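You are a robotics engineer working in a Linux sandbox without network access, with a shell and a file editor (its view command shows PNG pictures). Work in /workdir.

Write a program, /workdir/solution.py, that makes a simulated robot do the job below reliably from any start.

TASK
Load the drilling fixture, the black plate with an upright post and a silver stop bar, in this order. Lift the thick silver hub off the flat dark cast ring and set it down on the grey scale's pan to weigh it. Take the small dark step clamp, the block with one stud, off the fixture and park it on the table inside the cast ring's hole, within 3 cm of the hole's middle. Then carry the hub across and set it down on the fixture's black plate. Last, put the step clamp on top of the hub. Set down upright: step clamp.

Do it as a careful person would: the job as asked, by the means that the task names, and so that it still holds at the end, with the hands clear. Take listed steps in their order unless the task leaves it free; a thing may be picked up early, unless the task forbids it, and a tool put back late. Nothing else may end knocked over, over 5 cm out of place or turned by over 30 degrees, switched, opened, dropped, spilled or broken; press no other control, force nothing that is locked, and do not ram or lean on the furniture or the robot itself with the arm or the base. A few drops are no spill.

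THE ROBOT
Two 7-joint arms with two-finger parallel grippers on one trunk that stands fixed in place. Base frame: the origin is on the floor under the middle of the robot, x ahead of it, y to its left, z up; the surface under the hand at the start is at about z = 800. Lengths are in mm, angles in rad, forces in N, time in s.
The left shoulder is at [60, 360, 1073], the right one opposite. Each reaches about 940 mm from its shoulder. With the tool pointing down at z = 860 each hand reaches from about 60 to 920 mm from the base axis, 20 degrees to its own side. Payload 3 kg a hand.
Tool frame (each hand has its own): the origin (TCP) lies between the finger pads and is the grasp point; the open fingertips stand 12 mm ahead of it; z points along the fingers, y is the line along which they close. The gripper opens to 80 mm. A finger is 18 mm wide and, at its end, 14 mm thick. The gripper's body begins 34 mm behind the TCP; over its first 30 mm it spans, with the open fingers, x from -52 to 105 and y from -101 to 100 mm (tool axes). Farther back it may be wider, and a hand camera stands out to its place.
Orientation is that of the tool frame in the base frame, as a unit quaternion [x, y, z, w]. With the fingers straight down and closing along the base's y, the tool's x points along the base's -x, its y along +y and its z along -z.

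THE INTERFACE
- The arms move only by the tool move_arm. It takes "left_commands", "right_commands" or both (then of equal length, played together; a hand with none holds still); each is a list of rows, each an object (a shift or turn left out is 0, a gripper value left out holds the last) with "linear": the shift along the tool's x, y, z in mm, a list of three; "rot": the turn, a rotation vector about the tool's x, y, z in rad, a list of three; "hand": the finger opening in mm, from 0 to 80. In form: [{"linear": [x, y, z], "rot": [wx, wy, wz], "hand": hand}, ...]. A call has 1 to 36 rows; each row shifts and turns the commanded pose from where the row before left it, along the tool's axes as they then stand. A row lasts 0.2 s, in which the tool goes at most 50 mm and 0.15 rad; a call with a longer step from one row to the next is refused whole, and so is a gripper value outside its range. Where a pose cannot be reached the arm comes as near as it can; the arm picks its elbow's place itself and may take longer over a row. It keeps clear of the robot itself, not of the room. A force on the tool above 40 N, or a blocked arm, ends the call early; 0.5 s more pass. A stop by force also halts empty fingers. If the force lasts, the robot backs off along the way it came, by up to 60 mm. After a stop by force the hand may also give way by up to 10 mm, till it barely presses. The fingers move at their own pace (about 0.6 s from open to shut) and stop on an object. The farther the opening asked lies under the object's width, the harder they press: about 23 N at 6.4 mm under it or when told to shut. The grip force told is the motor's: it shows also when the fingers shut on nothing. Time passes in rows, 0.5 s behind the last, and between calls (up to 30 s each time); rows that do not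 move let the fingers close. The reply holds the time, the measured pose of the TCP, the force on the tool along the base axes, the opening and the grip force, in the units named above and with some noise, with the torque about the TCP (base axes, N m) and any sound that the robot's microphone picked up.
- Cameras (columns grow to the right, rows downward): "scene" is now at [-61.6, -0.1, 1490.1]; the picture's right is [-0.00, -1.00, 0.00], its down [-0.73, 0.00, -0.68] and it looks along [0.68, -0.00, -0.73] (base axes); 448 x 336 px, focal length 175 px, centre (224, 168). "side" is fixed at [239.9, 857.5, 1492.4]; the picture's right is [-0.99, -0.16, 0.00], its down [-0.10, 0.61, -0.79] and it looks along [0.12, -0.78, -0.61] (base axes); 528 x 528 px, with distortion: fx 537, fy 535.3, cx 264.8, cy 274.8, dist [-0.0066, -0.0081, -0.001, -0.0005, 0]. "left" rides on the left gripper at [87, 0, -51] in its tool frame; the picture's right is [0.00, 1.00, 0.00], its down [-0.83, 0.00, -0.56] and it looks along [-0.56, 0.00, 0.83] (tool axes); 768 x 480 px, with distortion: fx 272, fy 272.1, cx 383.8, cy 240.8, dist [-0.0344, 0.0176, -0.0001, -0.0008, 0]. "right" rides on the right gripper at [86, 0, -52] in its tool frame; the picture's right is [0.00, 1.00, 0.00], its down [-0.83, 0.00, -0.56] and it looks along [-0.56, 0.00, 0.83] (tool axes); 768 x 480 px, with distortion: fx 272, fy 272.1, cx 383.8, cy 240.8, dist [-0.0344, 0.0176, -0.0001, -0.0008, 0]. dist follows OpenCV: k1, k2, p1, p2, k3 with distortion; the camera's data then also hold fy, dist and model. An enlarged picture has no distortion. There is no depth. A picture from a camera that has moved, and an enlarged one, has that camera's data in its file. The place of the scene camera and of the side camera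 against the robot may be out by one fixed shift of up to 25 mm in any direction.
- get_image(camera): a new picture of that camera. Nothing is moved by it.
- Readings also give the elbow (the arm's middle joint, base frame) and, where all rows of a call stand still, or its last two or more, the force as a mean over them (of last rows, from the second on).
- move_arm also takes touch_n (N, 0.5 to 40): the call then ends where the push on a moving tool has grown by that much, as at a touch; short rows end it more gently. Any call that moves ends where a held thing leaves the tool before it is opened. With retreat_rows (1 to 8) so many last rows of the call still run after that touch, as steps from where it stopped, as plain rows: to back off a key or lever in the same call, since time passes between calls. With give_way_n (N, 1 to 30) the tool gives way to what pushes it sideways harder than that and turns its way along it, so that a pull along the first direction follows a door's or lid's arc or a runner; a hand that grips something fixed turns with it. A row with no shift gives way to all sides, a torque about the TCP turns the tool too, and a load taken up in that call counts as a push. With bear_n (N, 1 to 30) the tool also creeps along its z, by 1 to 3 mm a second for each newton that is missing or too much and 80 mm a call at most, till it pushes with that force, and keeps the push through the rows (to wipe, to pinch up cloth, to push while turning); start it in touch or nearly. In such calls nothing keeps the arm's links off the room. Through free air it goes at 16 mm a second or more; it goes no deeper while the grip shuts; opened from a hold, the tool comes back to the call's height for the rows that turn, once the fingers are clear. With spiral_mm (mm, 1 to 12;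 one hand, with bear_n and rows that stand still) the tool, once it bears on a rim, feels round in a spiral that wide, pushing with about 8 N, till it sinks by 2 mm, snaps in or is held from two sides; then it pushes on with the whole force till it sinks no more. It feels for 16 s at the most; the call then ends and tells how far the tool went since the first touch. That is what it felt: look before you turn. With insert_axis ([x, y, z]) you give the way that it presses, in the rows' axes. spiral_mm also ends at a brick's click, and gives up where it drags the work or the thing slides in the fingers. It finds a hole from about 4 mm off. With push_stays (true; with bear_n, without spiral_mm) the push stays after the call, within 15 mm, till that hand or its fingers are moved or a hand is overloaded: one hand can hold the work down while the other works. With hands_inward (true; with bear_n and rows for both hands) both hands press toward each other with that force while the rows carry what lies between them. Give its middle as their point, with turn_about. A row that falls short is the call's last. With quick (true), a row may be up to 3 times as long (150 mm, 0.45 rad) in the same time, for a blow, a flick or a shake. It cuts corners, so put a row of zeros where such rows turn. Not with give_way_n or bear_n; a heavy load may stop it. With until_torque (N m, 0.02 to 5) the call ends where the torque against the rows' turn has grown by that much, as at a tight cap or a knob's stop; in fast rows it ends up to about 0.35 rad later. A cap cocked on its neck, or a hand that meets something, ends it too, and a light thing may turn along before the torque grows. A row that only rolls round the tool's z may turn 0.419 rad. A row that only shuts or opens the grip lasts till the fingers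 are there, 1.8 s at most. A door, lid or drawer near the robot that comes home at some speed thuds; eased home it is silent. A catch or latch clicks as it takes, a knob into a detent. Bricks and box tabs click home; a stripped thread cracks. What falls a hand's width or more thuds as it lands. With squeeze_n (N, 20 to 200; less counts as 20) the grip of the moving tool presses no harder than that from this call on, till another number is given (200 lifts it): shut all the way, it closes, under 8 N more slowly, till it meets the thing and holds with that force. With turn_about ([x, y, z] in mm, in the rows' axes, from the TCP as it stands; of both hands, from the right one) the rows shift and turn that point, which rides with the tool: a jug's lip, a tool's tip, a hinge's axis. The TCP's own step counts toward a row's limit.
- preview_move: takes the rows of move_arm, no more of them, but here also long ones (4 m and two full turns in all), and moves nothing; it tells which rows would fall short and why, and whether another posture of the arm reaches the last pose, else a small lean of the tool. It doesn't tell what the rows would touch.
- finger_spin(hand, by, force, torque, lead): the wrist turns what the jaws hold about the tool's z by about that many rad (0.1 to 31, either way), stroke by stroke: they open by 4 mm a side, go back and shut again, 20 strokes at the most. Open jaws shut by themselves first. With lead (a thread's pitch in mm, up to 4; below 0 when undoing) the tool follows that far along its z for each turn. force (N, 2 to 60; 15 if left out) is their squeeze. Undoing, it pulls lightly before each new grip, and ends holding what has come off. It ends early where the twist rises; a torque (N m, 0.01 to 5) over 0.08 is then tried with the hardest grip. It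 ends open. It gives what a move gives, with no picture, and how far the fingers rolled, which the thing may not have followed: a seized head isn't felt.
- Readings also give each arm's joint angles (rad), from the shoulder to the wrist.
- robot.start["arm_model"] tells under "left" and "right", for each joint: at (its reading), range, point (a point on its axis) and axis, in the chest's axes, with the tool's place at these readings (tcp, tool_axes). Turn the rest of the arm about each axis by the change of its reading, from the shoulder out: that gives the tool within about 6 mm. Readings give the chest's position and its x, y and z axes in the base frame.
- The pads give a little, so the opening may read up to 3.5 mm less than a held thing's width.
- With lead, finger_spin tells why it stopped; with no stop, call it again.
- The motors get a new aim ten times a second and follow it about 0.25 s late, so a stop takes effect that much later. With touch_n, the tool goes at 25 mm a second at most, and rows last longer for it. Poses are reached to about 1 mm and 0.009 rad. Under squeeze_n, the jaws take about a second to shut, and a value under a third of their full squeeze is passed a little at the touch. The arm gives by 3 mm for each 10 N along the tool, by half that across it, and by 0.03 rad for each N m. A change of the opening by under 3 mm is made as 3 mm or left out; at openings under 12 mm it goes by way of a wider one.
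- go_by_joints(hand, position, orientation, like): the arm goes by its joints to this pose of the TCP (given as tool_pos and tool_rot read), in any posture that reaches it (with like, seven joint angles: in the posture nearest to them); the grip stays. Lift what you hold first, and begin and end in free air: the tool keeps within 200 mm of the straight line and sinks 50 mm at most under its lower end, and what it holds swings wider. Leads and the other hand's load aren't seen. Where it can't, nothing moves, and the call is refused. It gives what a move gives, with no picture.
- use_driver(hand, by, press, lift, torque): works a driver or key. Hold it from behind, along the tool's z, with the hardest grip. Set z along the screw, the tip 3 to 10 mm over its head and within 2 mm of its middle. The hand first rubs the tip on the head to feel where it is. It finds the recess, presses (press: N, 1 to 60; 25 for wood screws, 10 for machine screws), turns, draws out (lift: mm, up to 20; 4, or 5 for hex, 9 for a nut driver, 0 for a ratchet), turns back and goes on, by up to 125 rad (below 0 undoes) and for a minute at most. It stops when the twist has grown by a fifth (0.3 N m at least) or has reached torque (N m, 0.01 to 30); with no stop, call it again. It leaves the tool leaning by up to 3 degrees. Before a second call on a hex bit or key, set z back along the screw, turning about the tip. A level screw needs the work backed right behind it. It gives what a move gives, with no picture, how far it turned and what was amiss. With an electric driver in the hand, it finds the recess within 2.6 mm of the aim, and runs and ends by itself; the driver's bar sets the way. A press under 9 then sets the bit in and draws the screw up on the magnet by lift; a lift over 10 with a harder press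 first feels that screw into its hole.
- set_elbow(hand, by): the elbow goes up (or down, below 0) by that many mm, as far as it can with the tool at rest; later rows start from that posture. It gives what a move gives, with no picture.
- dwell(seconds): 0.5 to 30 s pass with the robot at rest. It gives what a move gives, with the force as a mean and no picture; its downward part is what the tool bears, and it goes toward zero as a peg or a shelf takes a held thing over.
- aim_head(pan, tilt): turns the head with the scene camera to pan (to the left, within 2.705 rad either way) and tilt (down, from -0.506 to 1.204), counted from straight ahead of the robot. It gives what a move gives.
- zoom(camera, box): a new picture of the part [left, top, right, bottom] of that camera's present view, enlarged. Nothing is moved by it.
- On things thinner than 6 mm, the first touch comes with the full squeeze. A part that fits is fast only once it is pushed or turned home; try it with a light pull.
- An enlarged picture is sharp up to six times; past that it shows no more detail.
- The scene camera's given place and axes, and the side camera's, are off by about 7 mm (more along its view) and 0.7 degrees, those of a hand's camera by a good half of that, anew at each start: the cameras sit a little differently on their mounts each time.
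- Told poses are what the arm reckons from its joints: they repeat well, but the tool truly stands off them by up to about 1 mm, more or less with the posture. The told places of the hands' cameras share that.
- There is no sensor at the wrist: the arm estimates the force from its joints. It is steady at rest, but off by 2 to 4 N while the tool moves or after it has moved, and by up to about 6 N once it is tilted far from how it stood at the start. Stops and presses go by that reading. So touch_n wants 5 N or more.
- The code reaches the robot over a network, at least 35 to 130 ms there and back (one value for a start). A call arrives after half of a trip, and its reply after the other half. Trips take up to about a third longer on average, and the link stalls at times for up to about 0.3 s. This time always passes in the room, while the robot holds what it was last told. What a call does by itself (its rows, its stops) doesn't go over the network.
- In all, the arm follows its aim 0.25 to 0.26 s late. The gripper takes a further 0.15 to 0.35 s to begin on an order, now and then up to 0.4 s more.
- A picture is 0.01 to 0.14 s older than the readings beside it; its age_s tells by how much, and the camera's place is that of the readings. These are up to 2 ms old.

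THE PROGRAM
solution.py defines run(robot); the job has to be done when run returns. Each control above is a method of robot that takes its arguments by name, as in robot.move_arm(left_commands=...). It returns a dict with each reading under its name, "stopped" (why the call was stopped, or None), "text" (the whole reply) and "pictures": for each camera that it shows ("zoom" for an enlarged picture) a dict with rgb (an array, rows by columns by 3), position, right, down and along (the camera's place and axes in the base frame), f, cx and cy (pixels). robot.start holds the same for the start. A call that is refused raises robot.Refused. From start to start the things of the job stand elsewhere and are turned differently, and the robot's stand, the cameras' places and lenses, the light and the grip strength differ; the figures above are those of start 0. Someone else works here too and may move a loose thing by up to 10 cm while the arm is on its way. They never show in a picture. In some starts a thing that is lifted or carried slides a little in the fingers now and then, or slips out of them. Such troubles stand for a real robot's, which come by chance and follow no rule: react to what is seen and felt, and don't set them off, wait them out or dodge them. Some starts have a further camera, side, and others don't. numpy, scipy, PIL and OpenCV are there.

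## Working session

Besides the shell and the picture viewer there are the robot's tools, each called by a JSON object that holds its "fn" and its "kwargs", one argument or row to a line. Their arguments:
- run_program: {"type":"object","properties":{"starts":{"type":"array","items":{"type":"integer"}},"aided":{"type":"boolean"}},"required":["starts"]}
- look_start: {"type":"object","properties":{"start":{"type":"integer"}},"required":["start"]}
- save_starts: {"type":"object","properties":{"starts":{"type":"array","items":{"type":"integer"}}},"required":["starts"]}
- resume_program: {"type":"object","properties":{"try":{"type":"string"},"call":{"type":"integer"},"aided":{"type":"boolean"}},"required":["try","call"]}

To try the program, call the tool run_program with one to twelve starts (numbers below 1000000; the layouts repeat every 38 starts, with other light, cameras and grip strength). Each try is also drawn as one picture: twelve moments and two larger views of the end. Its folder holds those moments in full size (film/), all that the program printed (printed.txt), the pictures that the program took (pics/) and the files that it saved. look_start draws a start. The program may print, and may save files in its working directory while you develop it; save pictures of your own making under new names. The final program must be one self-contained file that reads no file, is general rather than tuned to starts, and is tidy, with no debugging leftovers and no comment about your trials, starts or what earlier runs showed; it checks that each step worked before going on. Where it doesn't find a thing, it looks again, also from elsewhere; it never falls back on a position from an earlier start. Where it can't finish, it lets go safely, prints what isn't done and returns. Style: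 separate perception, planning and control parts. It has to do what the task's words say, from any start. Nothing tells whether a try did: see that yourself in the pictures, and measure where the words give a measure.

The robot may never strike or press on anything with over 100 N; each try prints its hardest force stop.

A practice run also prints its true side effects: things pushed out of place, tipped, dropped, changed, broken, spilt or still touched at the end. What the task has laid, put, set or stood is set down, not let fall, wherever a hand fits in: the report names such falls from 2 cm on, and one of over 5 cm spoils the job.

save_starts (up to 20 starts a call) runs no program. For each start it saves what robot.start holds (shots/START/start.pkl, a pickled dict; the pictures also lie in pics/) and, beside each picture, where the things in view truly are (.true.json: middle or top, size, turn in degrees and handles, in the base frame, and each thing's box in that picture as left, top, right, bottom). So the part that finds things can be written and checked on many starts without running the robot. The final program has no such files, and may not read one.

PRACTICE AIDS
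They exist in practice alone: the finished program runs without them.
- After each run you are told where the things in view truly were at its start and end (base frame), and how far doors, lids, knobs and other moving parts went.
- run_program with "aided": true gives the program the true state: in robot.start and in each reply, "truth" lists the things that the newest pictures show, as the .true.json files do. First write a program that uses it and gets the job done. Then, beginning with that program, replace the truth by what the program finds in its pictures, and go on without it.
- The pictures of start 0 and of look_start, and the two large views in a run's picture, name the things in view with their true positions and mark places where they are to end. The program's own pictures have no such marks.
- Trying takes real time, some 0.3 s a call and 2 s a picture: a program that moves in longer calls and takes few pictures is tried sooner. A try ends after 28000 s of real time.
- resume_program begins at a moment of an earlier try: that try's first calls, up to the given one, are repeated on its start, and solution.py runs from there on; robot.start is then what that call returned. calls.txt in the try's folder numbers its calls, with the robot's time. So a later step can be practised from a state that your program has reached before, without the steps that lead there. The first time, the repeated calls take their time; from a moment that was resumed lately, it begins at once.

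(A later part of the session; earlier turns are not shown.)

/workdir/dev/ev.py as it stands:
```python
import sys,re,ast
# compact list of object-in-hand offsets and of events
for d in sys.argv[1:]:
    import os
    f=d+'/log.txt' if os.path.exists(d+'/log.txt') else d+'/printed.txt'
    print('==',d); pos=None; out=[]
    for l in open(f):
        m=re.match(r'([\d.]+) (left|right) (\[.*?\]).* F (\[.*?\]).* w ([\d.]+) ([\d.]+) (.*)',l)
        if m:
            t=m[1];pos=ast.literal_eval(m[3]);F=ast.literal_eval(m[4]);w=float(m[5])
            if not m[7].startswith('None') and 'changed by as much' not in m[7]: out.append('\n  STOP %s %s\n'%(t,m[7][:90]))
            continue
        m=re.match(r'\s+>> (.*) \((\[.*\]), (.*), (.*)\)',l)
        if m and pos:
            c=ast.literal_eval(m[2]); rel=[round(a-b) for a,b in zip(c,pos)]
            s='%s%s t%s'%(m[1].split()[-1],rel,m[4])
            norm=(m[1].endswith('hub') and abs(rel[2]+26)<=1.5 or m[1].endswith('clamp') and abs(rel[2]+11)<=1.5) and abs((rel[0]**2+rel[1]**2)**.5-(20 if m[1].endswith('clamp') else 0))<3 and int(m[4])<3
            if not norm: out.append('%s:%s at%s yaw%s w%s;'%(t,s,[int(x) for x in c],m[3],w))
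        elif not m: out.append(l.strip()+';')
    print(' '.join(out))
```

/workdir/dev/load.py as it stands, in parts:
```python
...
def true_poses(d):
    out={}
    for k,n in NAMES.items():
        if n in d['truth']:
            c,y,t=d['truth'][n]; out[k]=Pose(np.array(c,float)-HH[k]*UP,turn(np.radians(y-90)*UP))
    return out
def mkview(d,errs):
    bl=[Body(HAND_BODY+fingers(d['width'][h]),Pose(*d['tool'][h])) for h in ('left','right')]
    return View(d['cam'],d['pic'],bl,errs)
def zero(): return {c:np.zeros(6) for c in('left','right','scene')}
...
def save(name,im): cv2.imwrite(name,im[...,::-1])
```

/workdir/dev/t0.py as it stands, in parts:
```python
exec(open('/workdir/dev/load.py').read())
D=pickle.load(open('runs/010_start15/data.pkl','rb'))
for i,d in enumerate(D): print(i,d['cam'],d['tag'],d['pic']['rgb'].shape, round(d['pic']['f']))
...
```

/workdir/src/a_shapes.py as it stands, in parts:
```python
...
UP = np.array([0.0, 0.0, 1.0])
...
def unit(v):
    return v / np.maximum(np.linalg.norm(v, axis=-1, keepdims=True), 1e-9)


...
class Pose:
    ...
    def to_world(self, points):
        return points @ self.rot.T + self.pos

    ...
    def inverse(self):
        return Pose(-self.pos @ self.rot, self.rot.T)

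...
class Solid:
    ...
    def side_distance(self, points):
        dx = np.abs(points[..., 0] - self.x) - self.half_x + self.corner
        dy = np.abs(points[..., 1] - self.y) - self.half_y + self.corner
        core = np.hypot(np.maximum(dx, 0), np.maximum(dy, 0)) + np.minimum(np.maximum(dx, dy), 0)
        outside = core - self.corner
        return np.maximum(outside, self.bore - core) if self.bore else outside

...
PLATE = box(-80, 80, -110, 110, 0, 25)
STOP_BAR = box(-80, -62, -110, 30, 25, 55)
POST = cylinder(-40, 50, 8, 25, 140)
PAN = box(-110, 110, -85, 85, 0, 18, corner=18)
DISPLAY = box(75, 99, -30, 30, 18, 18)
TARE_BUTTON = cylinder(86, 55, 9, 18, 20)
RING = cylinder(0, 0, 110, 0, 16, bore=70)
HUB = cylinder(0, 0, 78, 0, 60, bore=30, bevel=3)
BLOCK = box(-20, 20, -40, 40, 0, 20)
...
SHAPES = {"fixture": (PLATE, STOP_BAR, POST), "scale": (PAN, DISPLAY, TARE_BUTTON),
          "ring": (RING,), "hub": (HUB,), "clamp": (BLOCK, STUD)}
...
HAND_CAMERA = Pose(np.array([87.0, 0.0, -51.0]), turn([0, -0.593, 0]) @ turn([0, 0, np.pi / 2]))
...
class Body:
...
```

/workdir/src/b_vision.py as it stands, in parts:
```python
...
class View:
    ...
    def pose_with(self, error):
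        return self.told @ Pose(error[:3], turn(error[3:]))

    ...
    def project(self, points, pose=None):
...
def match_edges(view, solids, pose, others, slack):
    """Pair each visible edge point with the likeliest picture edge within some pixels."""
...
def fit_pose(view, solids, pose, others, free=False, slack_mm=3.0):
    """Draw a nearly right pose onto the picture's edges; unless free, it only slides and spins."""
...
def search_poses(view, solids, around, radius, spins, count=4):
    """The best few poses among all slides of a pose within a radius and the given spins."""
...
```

View /workdir/m1.png

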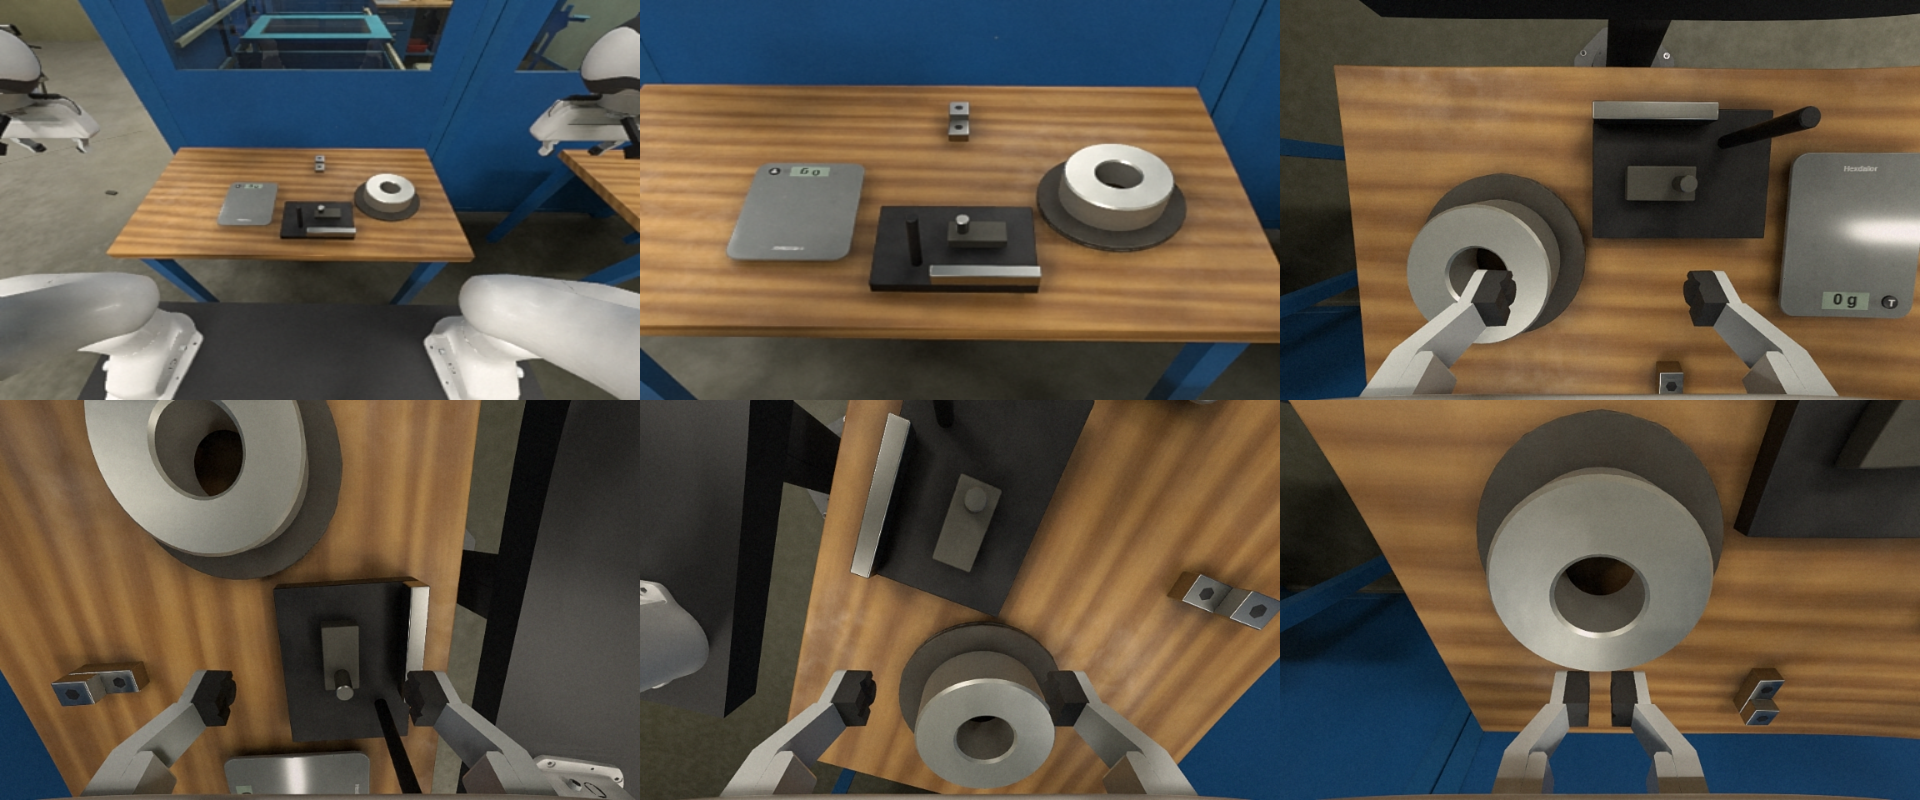

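```bash
cd /workdir && tail -32 runs/010_start15/log.txt | cut -c1-230; echo; tail -22 runs/010_start12/log.txt | cut -c1-230; python dev/ev.py runs/010_start{2,5,9,13,14,16,17,18} | cut -c1-700; cat shots/0/pics/000_scene.true.json 2>/dev/null | head -c 2500 || ls shots/0
```

```text
95.8 left [503.1, 226.1, 873.5] [0.077, 0.997, -0.001, 0.0] F [-0.1, 2.8, -0.1] M [-0.28, 0.02, -0.12] w 9.6 0.1 None []
101.5 left [503.0, 226.0, 873.6] [0.078, 0.997, -0.001, 0.0] F [-0.2, 3.5, -0.1] M [-0.66, 0.12, -0.19] w 34.1 0.1 None []
103.4 left [501.6, 226.4, 891.2] [0.075, 0.997, 0.0, -0.002] F [-1.3, 1.7, -26.9] M [-0.23, 0.25, -0.13] w 34.1 0.1 None []
      >> aluminium hub ([501.0, 226.0, 866.0], 91.0, 0)
      >> aluminium hub ([503.0, 226.0, 866.0], 91.0, 0)
106.0 left [494.9, 73.7, 891.5] [0.072, 0.997, 0.001, -0.001] F [0.5, 1.1, -26.7] M [-0.17, 0.11, -0.11] w 34.1 0.0 None []
      >> aluminium hub ([495.0, 74.0, 866.0], 91.0, 0)
108.2 left [482.9, -24.2, 891.5] [0.076, 0.997, 0.0, 0.001] F [0.3, 2.3, -25.6] M [-0.2, 0.03, -0.2] w 34.1 0.0 None []
      >> aluminium hub ([483.0, -24.0, 866.0], 91.0, 0)
109.0 left [463.1, -24.8, 891.0] [0.076, 0.997, 0.0, 0.0] F [2.2, 0.1, -25.5] M [0.02, 0.13, -0.25] w 34.1 0.0 None []
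      >> aluminium hub ([463.0, -25.0, 865.0], 91.0, 0)
110.5 left [463.1, -25.2, 891.7] [0.076, 0.997, -0.001, 0.001] F [1.3, 1.6, -25.3] M [-0.03, 0.24, -0.19] w 34.1 0.1 None []
113.5 left [463.6, -26.2, 880.7] [0.074, 0.997, -0.001, 0.001] F [-3.6, 8.5, 0.7] M [-0.06, 0.26, -0.14] w 34.1 0.0 None []
      >> aluminium hub ([464.0, -26.0, 855.0], 91.0, 0)
115.2 left [463.1, -25.8, 876.6] [0.074, 0.997, -0.001, -0.001] F [1.4, 2.6, -0.4] M [-0.29, 0.15, -0.09] w 9.9 0.2 None []
116.4 left [462.8, -24.9, 959.4] [0.073, 0.997, 0.002, 0.0] F [2.0, 1.6, -1.6] M [-0.22, 0.26, -0.02] w 9.9 0.1 None []
117.6 left [462.5, -25.7, 999.9] [0.073, 0.997, 0.001, 0.001] F [0.8, -0.2, -3.5] M [0.08, 0.19, -0.27] w 9.9 0.1 None []
118.7 left [462.8, -24.7, 1050.4] [0.073, 0.997, 0.002, 0.001] F [1.7, 1.4, -2.7] M [-0.03, 0.35, -0.09] w 9.9 0.2 None []
122.1 left [381.5, 500.9, 1176.2] [0.003, 1.0, -0.003, -0.001] F [0.4, -0.5, 0.0] M [-0.06, 0.13, -0.19] w 9.9 0.0 None []
124.7 right [548.9, -212.7, 1019.5] [-0.001, 1.0, 0.0, -0.001] F [1.2, -1.2, 1.3] M [0.09, 0.19, -0.04] w 39.8 0.0 None []
126.7 right [551.1, -214.1, 937.1] [-0.001, 1.0, 0.002, 0.0] F [0.3, -0.8, -0.2] M [0.02, 0.03, 0.05] w 39.8 0.1 None []
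GRASP 0.0 0 186.80503073586164
129.8 right [550.4, -214.0, 877.5] [-0.001, 1.0, 0.002, 0.0] F [1.5, -0.7, 0.1] M [0.06, 0.35, 0.05] w 39.8 0.0 None []
132.3 right [549.7, -214.0, 836.4] [-0.001, 1.0, -0.003, 0.0] F [0.1, -0.4, 0.1] M [0.04, 0.03, 0.11] w 39.8 0.0 None []
133.5 right [549.6, -214.1, 835.9] [0.004, 1.0, -0.003, 0.0] F [0.4, -1.1, 0.3] M [0.12, 0.11, 0.12] w 17.9 40.0 None []
136.3 right [549.3, -213.4, 941.3] [-0.001, 1.0, -0.001, 0.003] F [1.7, 0.0, -4.3] M [0.0, 0.24, 0.01] w 17.4 39.9 None []
      >> step clamp ([549.0, -233.0, 908.0], 90.0, 0)
138.3 right [503.7, -103.9, 941.8] [-0.002, 1.0, -0.002, 0.002] F [-0.3, 1.3, -1.8] M [-0.19, -0.1, -0.12] w 0.0 31.0 stopped in row 7 (right hand): the held thing left the tool; the commanded pose is now the measured one []
      >> step clamp ([523.0, -149.0, 845.0], 79.0, 9)
LOST
 2.335, -0.023, 0.724, 0.538] | right_elbow: [155.0, -309.0, 1380.9] | right joints allow a turn about the tool's z of: [1.571, -4.189] | chest position: [-0.1, 0.2, 1073.0] | chest axes: [[1.0, -0.0001, 0.0001], [0.0001, 1.0, -0.
140.9 right [503.7, -104.2, 989.7] [-0.003, 1.0, -0.001, 0.001] F [1.3, -1.0, 0.1] M [0.01, 0.1, -0.04] w 40.0 0.1 None []

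      >> aluminium hub ([533.0, 180.0, 867.0], 91.0, 1)
125.3 left [513.5, 181.3, 891.8] [0.076, 0.997, 0.002, 0.0] F [-0.1, 1.3, -23.7] M [-0.14, -0.06, 0.07] w 33.7 0.1 None []
      >> aluminium hub ([513.0, 181.0, 867.0], 91.0, 1)
127.9 left [513.2, 180.8, 891.5] [0.075, 0.997, -0.001, 0.002] F [-1.2, 1.7, -24.3] M [-0.16, -0.08, 0.11] w 33.7 0.0 None []
131.4 left [513.7, 180.1, 879.9] [0.077, 0.997, -0.002, -0.002] F [-6.1, 4.8, 3.6] M [-0.23, 0.39, 0.02] w 34.0 0.1 None []
      >> aluminium hub ([513.0, 180.0, 855.0], 91.0, 0)
132.7 left [513.0, 180.7, 875.5] [0.077, 0.997, 0.002, 0.0] F [0.6, -0.4, 0.4] M [0.22, -0.06, 0.02] w 10.4 0.1 None []
133.9 left [513.2, 181.4, 959.7] [0.072, 0.997, -0.003, -0.001] F [0.6, -0.3, 0.4] M [0.09, 0.16, 0.16] w 10.4 0.1 None []
134.9 left [513.4, 180.4, 1000.8] [0.077, 0.997, 0.002, -0.002] F [-0.2, 1.6, -0.4] M [-0.19, 0.0, 0.01] w 10.4 0.0 None []
135.9 left [512.5, 180.6, 1049.9] [0.077, 0.997, 0.002, -0.001] F [0.9, 1.4, 0.8] M [-0.01, 0.09, -0.06] w 10.4 0.1 None []
138.4 left [379.2, 500.3, 1179.1] [-0.003, 1.0, -0.001, 0.002] F [0.2, 1.1, -1.0] M [-0.11, 0.11, -0.07] w 10.4 0.0 None []
142.0 right [599.1, -9.7, 1019.6] [0.003, 1.0, -0.003, 0.0] F [-0.2, -0.8, 1.1] M [0.06, -0.01, 0.05] w 39.6 0.1 None []
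143.2 right [601.1, -10.0, 936.9] [-0.002, 1.0, -0.001, 0.002] F [0.5, 0.8, 1.2] M [-0.11, 0.17, -0.07] w 39.6 0.1 None []
GRASP 0.0 0 189.00253805471644
145.3 right [600.8, -10.2, 878.6] [-0.002, 1.0, 0.004, -0.002] F [0.6, -0.3, 1.2] M [0.03, 0.09, -0.03] w 39.6 0.2 None []
147.6 right [600.8, -10.0, 835.5] [0.003, 1.0, -0.001, -0.003] F [-0.2, -0.1, -0.5] M [-0.17, 0.03, 0.06] w 39.6 0.1 None []
148.8 right [600.7, -10.0, 835.7] [0.003, 1.0, -0.001, 0.002] F [0.8, -0.4, 0.2] M [-0.12, 0.12, 0.03] w 17.8 31.4 None []
150.1 right [601.4, -9.3, 877.7] [0.003, 1.0, -0.001, 0.003] F [0.9, -1.0, 0.1] M [0.06, 0.05, -0.01] w 0.0 24.2 stopped in row 5 (right hand): the held thing left the tool; the commanded pose is now the measured one []
      >> step clamp ([601.0, -28.0, 825.0], 89.0, 0)
LOST
es: [0.375, 0.541, 0.218, 1.845, -0.166, 0.77, 0.688] | right_elbow: [269.0, -259.0, 1301.8] | right joints allow a turn about the tool's z of: [2.094, -4.712] | chest position: [0.0, -0.0, 1073.0] | chest axes: [[1.0, 0.0, 0.0], 
152.9 right [600.8, -9.5, 990.3] [0.003, 1.0, -0.001, 0.002] F [0.9, -0.5, 1.3] M [0.09, 0.1, 0.03] w 40.0 0.0 None []
== runs/010_start2
HAND right False; GRASP -0.2617993877991494 0 23.82543402060466; 107.8:hub[1, 0, -24] t0 at[554, 95, 867] yaw90.0 w33.6; GRASP 0.0 0 187.6016359849784; DONE;
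== runs/010_start5
HAND right True; GRASP -0.2617993877991494 0 23.82543402060466; GRASP 0.0 0 187.81482983799512; DONE;
== runs/010_start9
HAND left False; GRASP -0.2617993877991494 0 23.82543402060466; GRASP 0.0 0 186.80503073586164; 133.0:clamp[1, -19, -9] t1 at[551, -159, 932] yaw91.0 w17.8; DONE;
== runs/010_start13
HAND right False; GRASP -0.2617993877991494 0 23.82543402060466; GRASP 0.0 0 186.80503073586164; DONE;
== runs/010_start14
HAND right False; GRASP -0.2617993877991494 0 23.82543402060466; GRASP 0.0 0 187.81482983799518; DONE;
== runs/010_start16
HAND right False; GRASP -0.2617993877991494 0 23.82543402060466; GRASP 0.0 0 187.81482983799518; DONE;
== runs/010_start17
HAND right True; GRASP -0.2617993877991494 0 23.82543402060466; GRASP 0.0 0 188.2065238466856; DONE;
== runs/010_start18
HAND right False; GRASP -0.2617993877991494 0 23.82543402060466; GRASP 0.0 0 187.01907981602534; DONE;
{"time_s": 0.0, "things": [{"name": "aluminium hub", "centre": [508.0, -255.0, 846.0], "size": [156.0, 156.0, 60.0], "yaw": 90.0, "tilt": 0, "foot_top_z": [816.0, 876.0], "box": [255, 158, 289, 189]}, {"name": "parts scale pan", "top": [460.0, 205.0, 818.0], "size": [146.0, 140.0], "yaw": 90.0}, {"name": "step clamp", "centre": [408.0, -55.0, 850.0], "size": [80.0, 40.0, 50.0], "yaw": 90.0, "tilt": 0, "foot_top_z": [825.0, 875.0], "box": [223, 184, 241, 195]}, {"name": "long wooden table", "top": [600.0, -25.0, 800.0], "size": [990.0, 540.0], "yaw": 90.0, "box": [106, 133, 343, 253]}, {"name": "drilling fixture", "centre": [398.0, -25.0, 870.0], "size": [220.0, 160.0, 140.0], "yaw": 90.0, "tilt": 0, "foot_top_z": [800.0, 940.0], "box": [200, 180, 251, 211]}, {"name": "parts scale tare button", "centre": [564.0, 260.0, 819.0], "handles": [[564.0, 260.0, 821.0]], "moves": "slides",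 "axis": [0.0, 0.0, -1.0], "now": -0.0, "shut_open": [0.0, 2.0]}, {"name": "parts scale", "centre": [478.0, 205.0, 809.0], "size": [170.0, 220.0, 18.0], "yaw": 90.0, "tilt": 0, "foot_top_z": [800.0, 818.0], "box": [158, 165, 198, 200]}, {"name": "cast ring blank", "centre": [508.0, -255.0, 808.0], "size": [220.0, 220.0, 16.0], "yaw": 90.0, "tilt": 0, "foot_top_z": [800.0, 816.0], "handles": [[419.0, -255.0, 808.0], [508.0, -165.0, 808.0], [598.0, -255.0, 808.0]], "box": [248, 164, 292, 196]}, {"name": "spare chuck jaw", "centre": [708.0, -25.0, 820.0], "size": [34.0, 80.0, 40.0], "yaw": 90.0, "tilt": 0, "foot_top_z": [800.0, 840.0], "box": [222, 143, 228, 157]}]}
```

View /workdir/runs/010_start14/film.png

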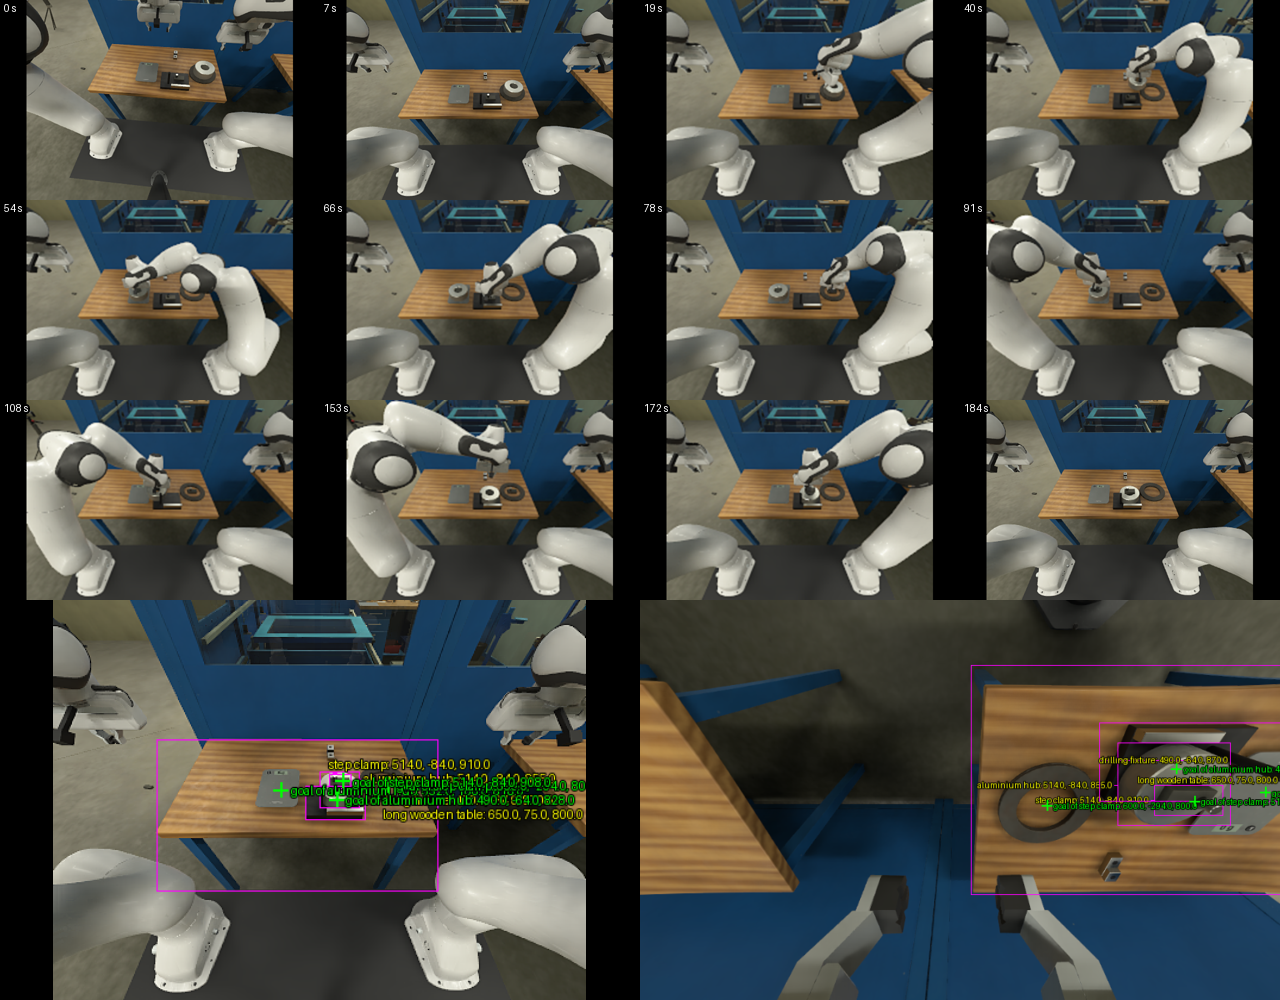

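```bash
cd /workdir && cat > dev/t2.py <<'EOF'
exec(open('/workdir/dev/load.py').read())
import collections
def ba(obs,errs):
    cams=sorted({v.camera for v,f,p in obs})
    def res(x):
        out=[]
        for v,f,p in obs:
            e=x[6*cams.index(v.camera):][:6]*[1,1,1,.003,.003,.003]
            out.append(((v.project(p.to_world(f.points),v.pose_with(e))*f.normals).sum(1)-f.offsets)*np.sqrt(f.weights))
        return np.concatenate(out+[x/10])
    x0=np.concatenate([errs[c]/[1,1,1,.003,.003,.003] for c in cams])
    r=least_squares(res,x0,loss='cauchy',f_scale=.7,max_nfev=15)
    for i,c in enumerate(cams): errs[c]=r.x[6*i:6*i+6]*[1,1,1,.003,.003,.003]
G=collections.defaultdict(list)
for run in sorted(glob.glob('runs/010*'))[:6]:
    D=pickle.load(open(run+'/data.pkl','rb')); errs=zero()
    use=[d for d in D if d['tag'] in('all','cal','hub1_pre','hub1_post','clamp1_pre','clamp1_post','hub2_pre','hub2_post','clamp2_pre','clamp2_post','endF','ring')]
    V=[(mkview(d,errs),true_poses(d)) for d in use]
    for it in range(3):
        obs=[]
        for v,T in V:
            for k,p in T.items():
                others=[Body(SHAPES[o],q) for o,q in T.items() if o!=k]
                if match_edges(v,SHAPES[k],p,others,1).shown<.3: continue
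                if it==0:
                    c=search_poses(v,SHAPES[k],p,30 if v.camera=='scene' else 14,[0],1)[0]
                    f=fit_pose(v,SHAPES[k],c,others,free=True)
                else: f=match_edges(v,SHAPES[k],p,others,2.0)
                if f.match>.4: obs.append((v,f,p,k))
        ba([o[:3] for o in obs],errs)
    print(run,{c:np.round(e*[1,1,1,57.3,57.3,57.3],1).tolist() for c,e in errs.items()})
    for v,T in V:
      if v.camera=='scene': continue
      for k,p in T.items():
        others=[Body(SHAPES[o],q) for o,q in T.items() if o!=k]
        f=match_edges(v,SHAPES[k],p,others,3.0)
        if not f.shown: continue
        for pt,n,o,w in zip(f.points,f.normals,f.offsets,f.weights):
            cand=[(abs(s.side_distance(pt))+(0 if s.z0-.1<=pt[2]<=s.z1+.1 else 99),i) for i,s in enumerate(SHAPES[k])]
            i=min(cand)[1]; s=SHAPES[k][i]
            g=np.array([s.side_distance(pt+e*.01)-s.side_distance(pt-e*.01) for e in np.eye(3)]); g=unit(g)
            lev=round(pt[2],1) if any(abs(pt[2]-z)<1e-6 for z in(s.z0,s.z1,s.z0+s.bevel,s.z1-s.bevel)) else 'up'
            side=('in' if s.bore and np.hypot(*pt[:2])<s.bore+5 else 'out') if s.is_round else ('xy'[np.argmax(abs(g[:2]))]+'+-'[int(g[np.argmax(abs(g[:2]))]<0)])
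            q=v.project(p.to_world(np.array([pt,pt+g,pt+UP])))@n
            G[k,i,str(lev),side].append((q[1]-q[0],q[2]-q[0],o-q[0],w))
for key in sorted(G):
    a=np.array(G[key]); w=a[:,3].copy(); x=np.zeros(2)
    for _ in range(10):
        r=a[:,2]-a[:,:2]@x; ww=w/(1+(r/1.0)**2)
        x=np.linalg.solve((a[:,:2].T*ww)@a[:,:2]+np.eye(2),(a[:,:2].T*ww)@a[:,2])
    print(key,len(a),'w %.2f'%w.mean(),'inl %.2f'%((abs(r)<1)&(w>.3)).mean(),'dn,dz',np.round(x,1))
EOF
time python dev/t2.py
```

```text
runs/010_start12 {'left': [-2.9, 3.9, -3.8, 0.1, -0.1, 0.5], 'right': [1.1, 4.9, 2.9, -0.6, -0.2, 0.3], 'scene': [11.1, -19.2, 2.6, 0.4, -0.1, -0.7]}
runs/010_start13 {'left': [2.5, 1.2, 2.8, -0.5, -0.3, 0.3], 'right': [-2.1, 1.2, -0.3, 0.2, 0.3, -0.2], 'scene': [4.5, -12.9, 3.2, -0.5, -0.3, -0.1]}
runs/010_start14 {'left': [5.0, 1.0, -3.8, 0.0, -0.5, -0.2], 'right': [3.2, -1.7, -0.0, -0.2, 0.2, 0.1], 'scene': [0.9, 11.9, -22.2, -0.1, 0.5, 0.2]}
runs/010_start15 {'left': [-3.2, -2.5, 5.4, 0.3, -0.3, -0.1], 'right': [-0.3, -0.3, -3.5, 0.1, 0.2, -0.2], 'scene': [25.3, -22.0, 0.1, -0.2, -1.0, -0.5]}
runs/010_start16 {'left': [0.0, 0.0, 0.0, 0.0, 0.0, 0.0], 'right': [-0.7, -2.1, 1.6, 0.3, 0.2, -0.4], 'scene': [13.8, -12.9, 10.5, 0.3, -0.6, -0.6]}
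runs/010_start17 {'left': [1.4, -0.5, -2.0, 0.3, -0.5, -0.0], 'right': [-3.3, -4.3, 1.3, 0.3, 0.0, -0.4], 'scene': [12.4, 18.5, -22.1, -0.2, -0.6, -0.2]}
('clamp', 0, '0.0', 'x+') 239 w 0.86 inl 0.85 dn,dz [-0.4  0. ]
('clamp', 0, '0.0', 'x-') 1135 w 0.90 inl 0.94 dn,dz [0.1 2.2]
('clamp', 0, '0.0', 'y+') 501 w 0.82 inl 0.59 dn,dz [-0.5  0.3]
('clamp', 0, '0.0', 'y-') 274 w 0.65 inl 0.72 dn,dz [-2.8 -3.5]
('clamp', 0, '20.0', 'x+') 1610 w 0.90 inl 0.88 dn,dz [-0.3 -0.7]
('clamp', 0, '20.0', 'x-') 1840 w 0.96 inl 0.93 dn,dz [-0.2 -0.5]
('clamp', 0, '20.0', 'y+') 879 w 0.89 inl 0.82 dn,dz [-0.4 -0.5]
('clamp', 0, '20.0', 'y-') 984 w 0.93 inl 0.91 dn,dz [-0.2 -0.4]
('clamp', 0, 'up', 'x+') 440 w 0.63 inl 0.58 dn,dz [-0.8 -0. ]
('clamp', 0, 'up', 'x-') 634 w 0.72 inl 0.64 dn,dz [-0.6  0. ]
('clamp', 1, '20.0', 'out') 821 w 0.91 inl 0.90 dn,dz [-0.1  1.2]
('clamp', 1, '50.0', 'out') 1472 w 0.92 inl 0.72 dn,dz [-0.4 -0.5]
('clamp', 1, 'up', 'out') 1164 w 0.87 inl 0.65 dn,dz [-0.2  0. ]
('fixture', 0, '0.0', 'x+') 44 w 0.90 inl 0.75 dn,dz [ 0.2 -0. ]
('fixture', 0, '0.0', 'x-') 30 w 0.95 inl 0.83 dn,dz [-0.2 -0. ]
('fixture', 0, '0.0', 'y+') 309 w 0.83 inl 0.94 dn,dz [-1.7 -0.7]
('fixture', 0, '0.0', 'y-') 410 w 0.82 inl 0.90 dn,dz [-0.4  1.9]
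('fixture', 0, '25.0', 'x+') 1912 w 0.96 inl 0.93 dn,dz [-0.1 -1. ]
('fixture', 0, '25.0', 'x-') 321 w 0.97 inl 0.94 dn,dz [ 0. -1.]
('fixture', 0, '25.0', 'y+') 1085 w 0.96 inl 0.91 dn,dz [-0.3 -0.4]
('fixture', 0, '25.0', 'y-') 1064 w 0.95 inl 0.90 dn,dz [-0.4 -0. ]
('fixture', 0, 'up', 'x+') 148 w 0.79 inl 0.91 dn,dz [-1.2  0. ]
('fixture', 0, 'up', 'x-') 30 w 0.82 inl 0.80 dn,dz [-0.7  0. ]
('fixture', 1, '25.0', 'x+') 756 w 0.73 inl 0.62 dn,dz [ 0.  -2.3]
('fixture', 1, '25.0', 'y+') 2 w 0.80 inl 1.00 dn,dz [-0.3  0. ]
('fixture', 1, '55.0', 'x+') 911 w 0.65 inl 0.50 dn,dz [ 0.  -7.3]
('fixture', 1, '55.0', 'x-') 880 w 0.62 inl 0.58 dn,dz [-0.  -6.1]
('fixture', 1, '55.0', 'y+') 114 w 0.60 inl 0.74 dn,dz [-0.6 -3.5]
('fixture', 1, '55.0', 'y-') 135 w 0.38 inl 0.39 dn,dz [-0.8 -3.6]
('fixture', 1, 'up', 'x-') 55 w 0.62 inl 0.53 dn,dz [-0.6 -0. ]
('fixture', 1, 'up', 'y+') 92 w 0.87 inl 0.57 dn,dz [0.1 0. ]
('fixture', 1, 'up', 'y-') 106 w 0.72 inl 0.30 dn,dz [0.1 0. ]
('fixture', 2, '140.0', 'out') 276 w 0.84 inl 0.67 dn,dz [-0.1 -0.4]
('fixture', 2, '25.0', 'out') 313 w 0.89 inl 0.79 dn,dz [-0.3  0.6]
('fixture', 2, 'up', 'out') 1177 w 0.89 inl 0.75 dn,dz [-0.3 -0. ]
('hub', 0, '3.0', 'in') 549 w 0.75 inl 0.89 dn,dz [-1.7  0.2]
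('hub', 0, '3.0', 'out') 1523 w 0.92 inl 0.84 dn,dz [0.2 1. ]
('hub', 0, '57.0', 'in') 1029 w 0.66 inl 0.88 dn,dz [-1.8  0.2]
('hub', 0, '57.0', 'out') 1806 w 0.88 inl 0.74 dn,dz [0.2 0.8]
('hub', 0, '60.0', 'in') 1575 w 0.76 inl 0.36 dn,dz [-0.3  1.4]
('hub', 0, '60.0', 'out') 4161 w 0.79 inl 0.68 dn,dz [0.1 0.6]
('hub', 0, 'up', 'out') 459 w 0.89 inl 0.81 dn,dz [-0.1 -0. ]
('ring', 0, '0.0', 'in') 1567 w 0.96 inl 0.86 dn,dz [0.5 0.7]
('ring', 0, '0.0', 'out') 1586 w 0.91 inl 0.86 dn,dz [0.1 1.8]
('ring', 0, '16.0', 'in') 2576 w 0.90 inl 0.84 dn,dz [ 0.6 -0.9]
('ring', 0, '16.0', 'out') 5569 w 0.94 inl 0.83 dn,dz [ 0.  -0.5]
('ring', 0, 'up', 'out') 183 w 0.92 inl 0.89 dn,dz [ 0.8 -0. ]
('scale', 0, '0.0', 'x-') 406 w 0.59 inl 0.21 dn,dz [0.1 6.7]
('scale', 0, '0.0', 'y-') 1072 w 0.63 inl 0.41 dn,dz [0.5 1.6]
('scale', 0, '18.0', 'x+') 746 w 0.96 inl 0.95 dn,dz [-0.9  0.1]
('scale', 0, '18.0', 'x-') 960 w 0.94 inl 0.79 dn,dz [ 0.  -2.3]
('scale', 0, '18.0', 'y+') 460 w 0.91 inl 0.90 dn,dz [-0.4 -0.3]
('scale', 0, '18.0', 'y-') 1337 w 0.92 inl 0.74 dn,dz [-0.6 -0.8]
('scale', 1, '18.0', 'x+') 251 w 0.88 inl 0.87 dn,dz [-0.6  0.6]
('scale', 1, '18.0', 'x-') 232 w 0.88 inl 0.84 dn,dz [0.7 0.5]
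('scale', 1, '18.0', 'y+') 83 w 0.91 inl 1.00 dn,dz [0.8 0.4]
('scale', 1, '18.0', 'y-') 135 w 0.85 inl 0.95 dn,dz [-0.5  0.4]
('scale', 2, '20.0', 'out') 192 w 0.96 inl 0.85 dn,dz [ 0.6 -0.2]
real	2m8.480s
user	2m19.779s
sys	0m3.758s
```

```bash
cd /workdir && sed -i 's/STOP_BAR = box(-80, -62, -110, 30, 25, 55)/STOP_BAR = box(-80, -62, -110, 30, 25, 49)/; s/PAN = box(-110, 110, -85, 85, 0, 18, corner=18)/PAN = box(-110, 110, -85, 85, 13, 18, corner=18)/; s/bore=30, bevel=3/bore=32, bevel=2/; s/bore=70)/bore=69.5)/' src/a_shapes.py && sed -i "s/\[:6\]:/[3:7]:/" dev/t2.py && python dev/t2.py | grep -E "runs|fixture', 1|hub|ring"
cat > dev/t3.py <<'EOF'
exec(open('/workdir/dev/load.py').read())
D=pickle.load(open('runs/010_start15/data.pkl','rb'))
sel=[6,7,13,24,12,25]
ims=[cv2.resize(D[i]['pic']['rgb'],(640,400)) for i in sel]
save('m1.png',np.vstack([np.hstack(ims[:3]),np.hstack(ims[3:])]))
d=D[2]; v=mkview(d,zero()); print((Pose(*d['tool']['right']).inverse()@v.told), HAND_CAMERA)
s=pickle.load(open('shots/0/start.pkl','rb')); print(s.keys()); print(s['arm_model']['left'])
EOF
python dev/t3.py
```

```text
runs/010_start15 {'left': [-3.5, -1.4, 4.7, 0.6, -0.3, -0.1], 'right': [-0.2, 0.3, -4.0, 0.2, 0.2, -0.2], 'scene': [24.7, -18.6, -1.0, 0.0, -1.0, -0.6]}
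runs/010_start16 {'left': [0.0, 0.0, 0.0, 0.0, 0.0, 0.0], 'right': [-0.7, -1.5, 1.2, 0.5, 0.2, -0.4], 'scene': [14.7, -12.0, 8.7, 0.4, -0.7, -0.6]}
runs/010_start17 {'left': [0.9, 0.1, -2.5, 0.3, -0.4, 0.0], 'right': [-3.3, -4.2, 1.2, 0.3, 0.0, -0.4], 'scene': [13.3, 19.9, -22.8, -0.1, -0.7, -0.2]}
runs/010_start18 {'left': [0.0, 0.0, 0.0, 0.0, 0.0, 0.0], 'right': [0.5, 3.9, 5.2, -0.4, -0.3, -0.1], 'scene': [0.9, 18.8, -10.0, 1.0, 0.8, -0.0]}
('fixture', 1, '25.0', 'x+') 504 w 0.74 inl 0.61 dn,dz [ 0.1 -1. ]
('fixture', 1, '49.0', 'x+') 624 w 0.91 inl 0.76 dn,dz [-0.  -2.9]
('fixture', 1, '49.0', 'x-') 587 w 0.95 inl 0.72 dn,dz [-0.1 -0.1]
('fixture', 1, '49.0', 'y+') 72 w 0.96 inl 0.88 dn,dz [-0.3  0.7]
('fixture', 1, '49.0', 'y-') 92 w 0.93 inl 0.88 dn,dz [-0.8  0.8]
('fixture', 1, 'up', 'x-') 45 w 0.74 inl 0.60 dn,dz [-0.6 -0. ]
('fixture', 1, 'up', 'y+') 59 w 0.95 inl 0.58 dn,dz [ 0.1 -0. ]
('fixture', 1, 'up', 'y-') 66 w 0.85 inl 0.42 dn,dz [0.1 0. ]
('hub', 0, '2.0', 'in') 450 w 0.92 inl 0.91 dn,dz [-0.2  0.8]
('hub', 0, '2.0', 'out') 1005 w 0.89 inl 0.73 dn,dz [0.2 1.7]
('hub', 0, '58.0', 'in') 920 w 0.97 inl 0.91 dn,dz [ 0.2 -0.4]
('hub', 0, '58.0', 'out') 1432 w 0.89 inl 0.69 dn,dz [0.2 0.3]
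('hub', 0, '60.0', 'in') 1201 w 0.77 inl 0.65 dn,dz [-0.6  1.1]
('hub', 0, '60.0', 'out') 2877 w 0.77 inl 0.61 dn,dz [-0.7  0.8]
('hub', 0, 'up', 'out') 325 w 0.89 inl 0.74 dn,dz [ 0. -0.]
('ring', 0, '0.0', 'in') 1063 w 0.95 inl 0.87 dn,dz [0.1 0.9]
('ring', 0, '0.0', 'out') 1063 w 0.89 inl 0.82 dn,dz [0.2 2.1]
('ring', 0, '16.0', 'in') 1760 w 0.93 inl 0.84 dn,dz [ 0.2 -0.7]
('ring', 0, '16.0', 'out') 3755 w 0.94 inl 0.83 dn,dz [ 0.1 -0.3]
('ring', 0, 'up', 'out') 125 w 0.89 inl 0.85 dn,dz [0.9 0. ]
Pose(pos=array([ 86.82212466,  -0.73022823, -51.86371984]), rot=array([[ 1.22240315e-03, -8.26612584e-01, -5.62770061e-01],
       [ 9.99996791e-01, -2.38217414e-04,  2.52201182e-03],
       [-2.21878833e-03, -5.62771338e-01,  8.26609641e-01]])) Pose(pos=array([ 87.,   0., -51.]), rot=array([[ 1.84134454e-16, -8.29267859e-01, -5.58851338e-01],
       [ 1.00000000e+00,  2.22044605e-16,  0.00000000e+00],
       [ 1.24089924e-16, -5.58851338e-01,  8.29267859e-01]]))
dict_keys(['stopped', 'text', 't', 'left_tool_pos', 'left_tool_rot', 'left_force', 'left_moment', 'left_width', 'left_grip_force', 'left_joint angles', 'left_elbow', 'right_tool_pos', 'right_tool_rot', 'right_force', 'right_moment', 'right_width', 'right_grip_force', 'right_joint angles', 'right_elbow', 'chest position', 'chest axes', 'head pan, tilt', 'pictures', 'arm_model'])
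{'at': [0.32638, -0.05219, 0.09338, 1.95529, 0.00524, 1.23709, 0.41783], 'range': [[-2.86234, 2.86234], [-1.72788, 1.72788], [-2.86234, 2.86234], [0.10472, 3.03687], [-2.86234, 2.86234], [-0.57596, 3.12414], [-3.64774, 2.07694]], 'point': [[60.0, 360.0, 0.0], [60.0, 360.0, 0.0], [44.4, 365.3, 315.6], [119.6, 331.7, 319.9], [475.8, 173.1, 272.5], [475.8, 173.1, 272.5], [556.3, 137.3, 165.6]], 'axis': [[0.0, 0.0, -1.0], [0.3206, 0.9472, 0.0], [0.0495, -0.0168, -0.9986], [0.4074, 0.9133, 0.0049], [-0.8639, 0.3836, 0.3264], [0.4058, 0.914, 0.0], [-0.0011, 0.0005, 1.0]], 'slides': [False, False, False, False, False, False, False], 'tcp': [556.4, 137.3, 65.6], 'tool_axes': [[-1.0, 0.0001, -0.0011], [0.0001, 1.0, -0.0005], [0.0011, -0.0005, -1.0]]}
```

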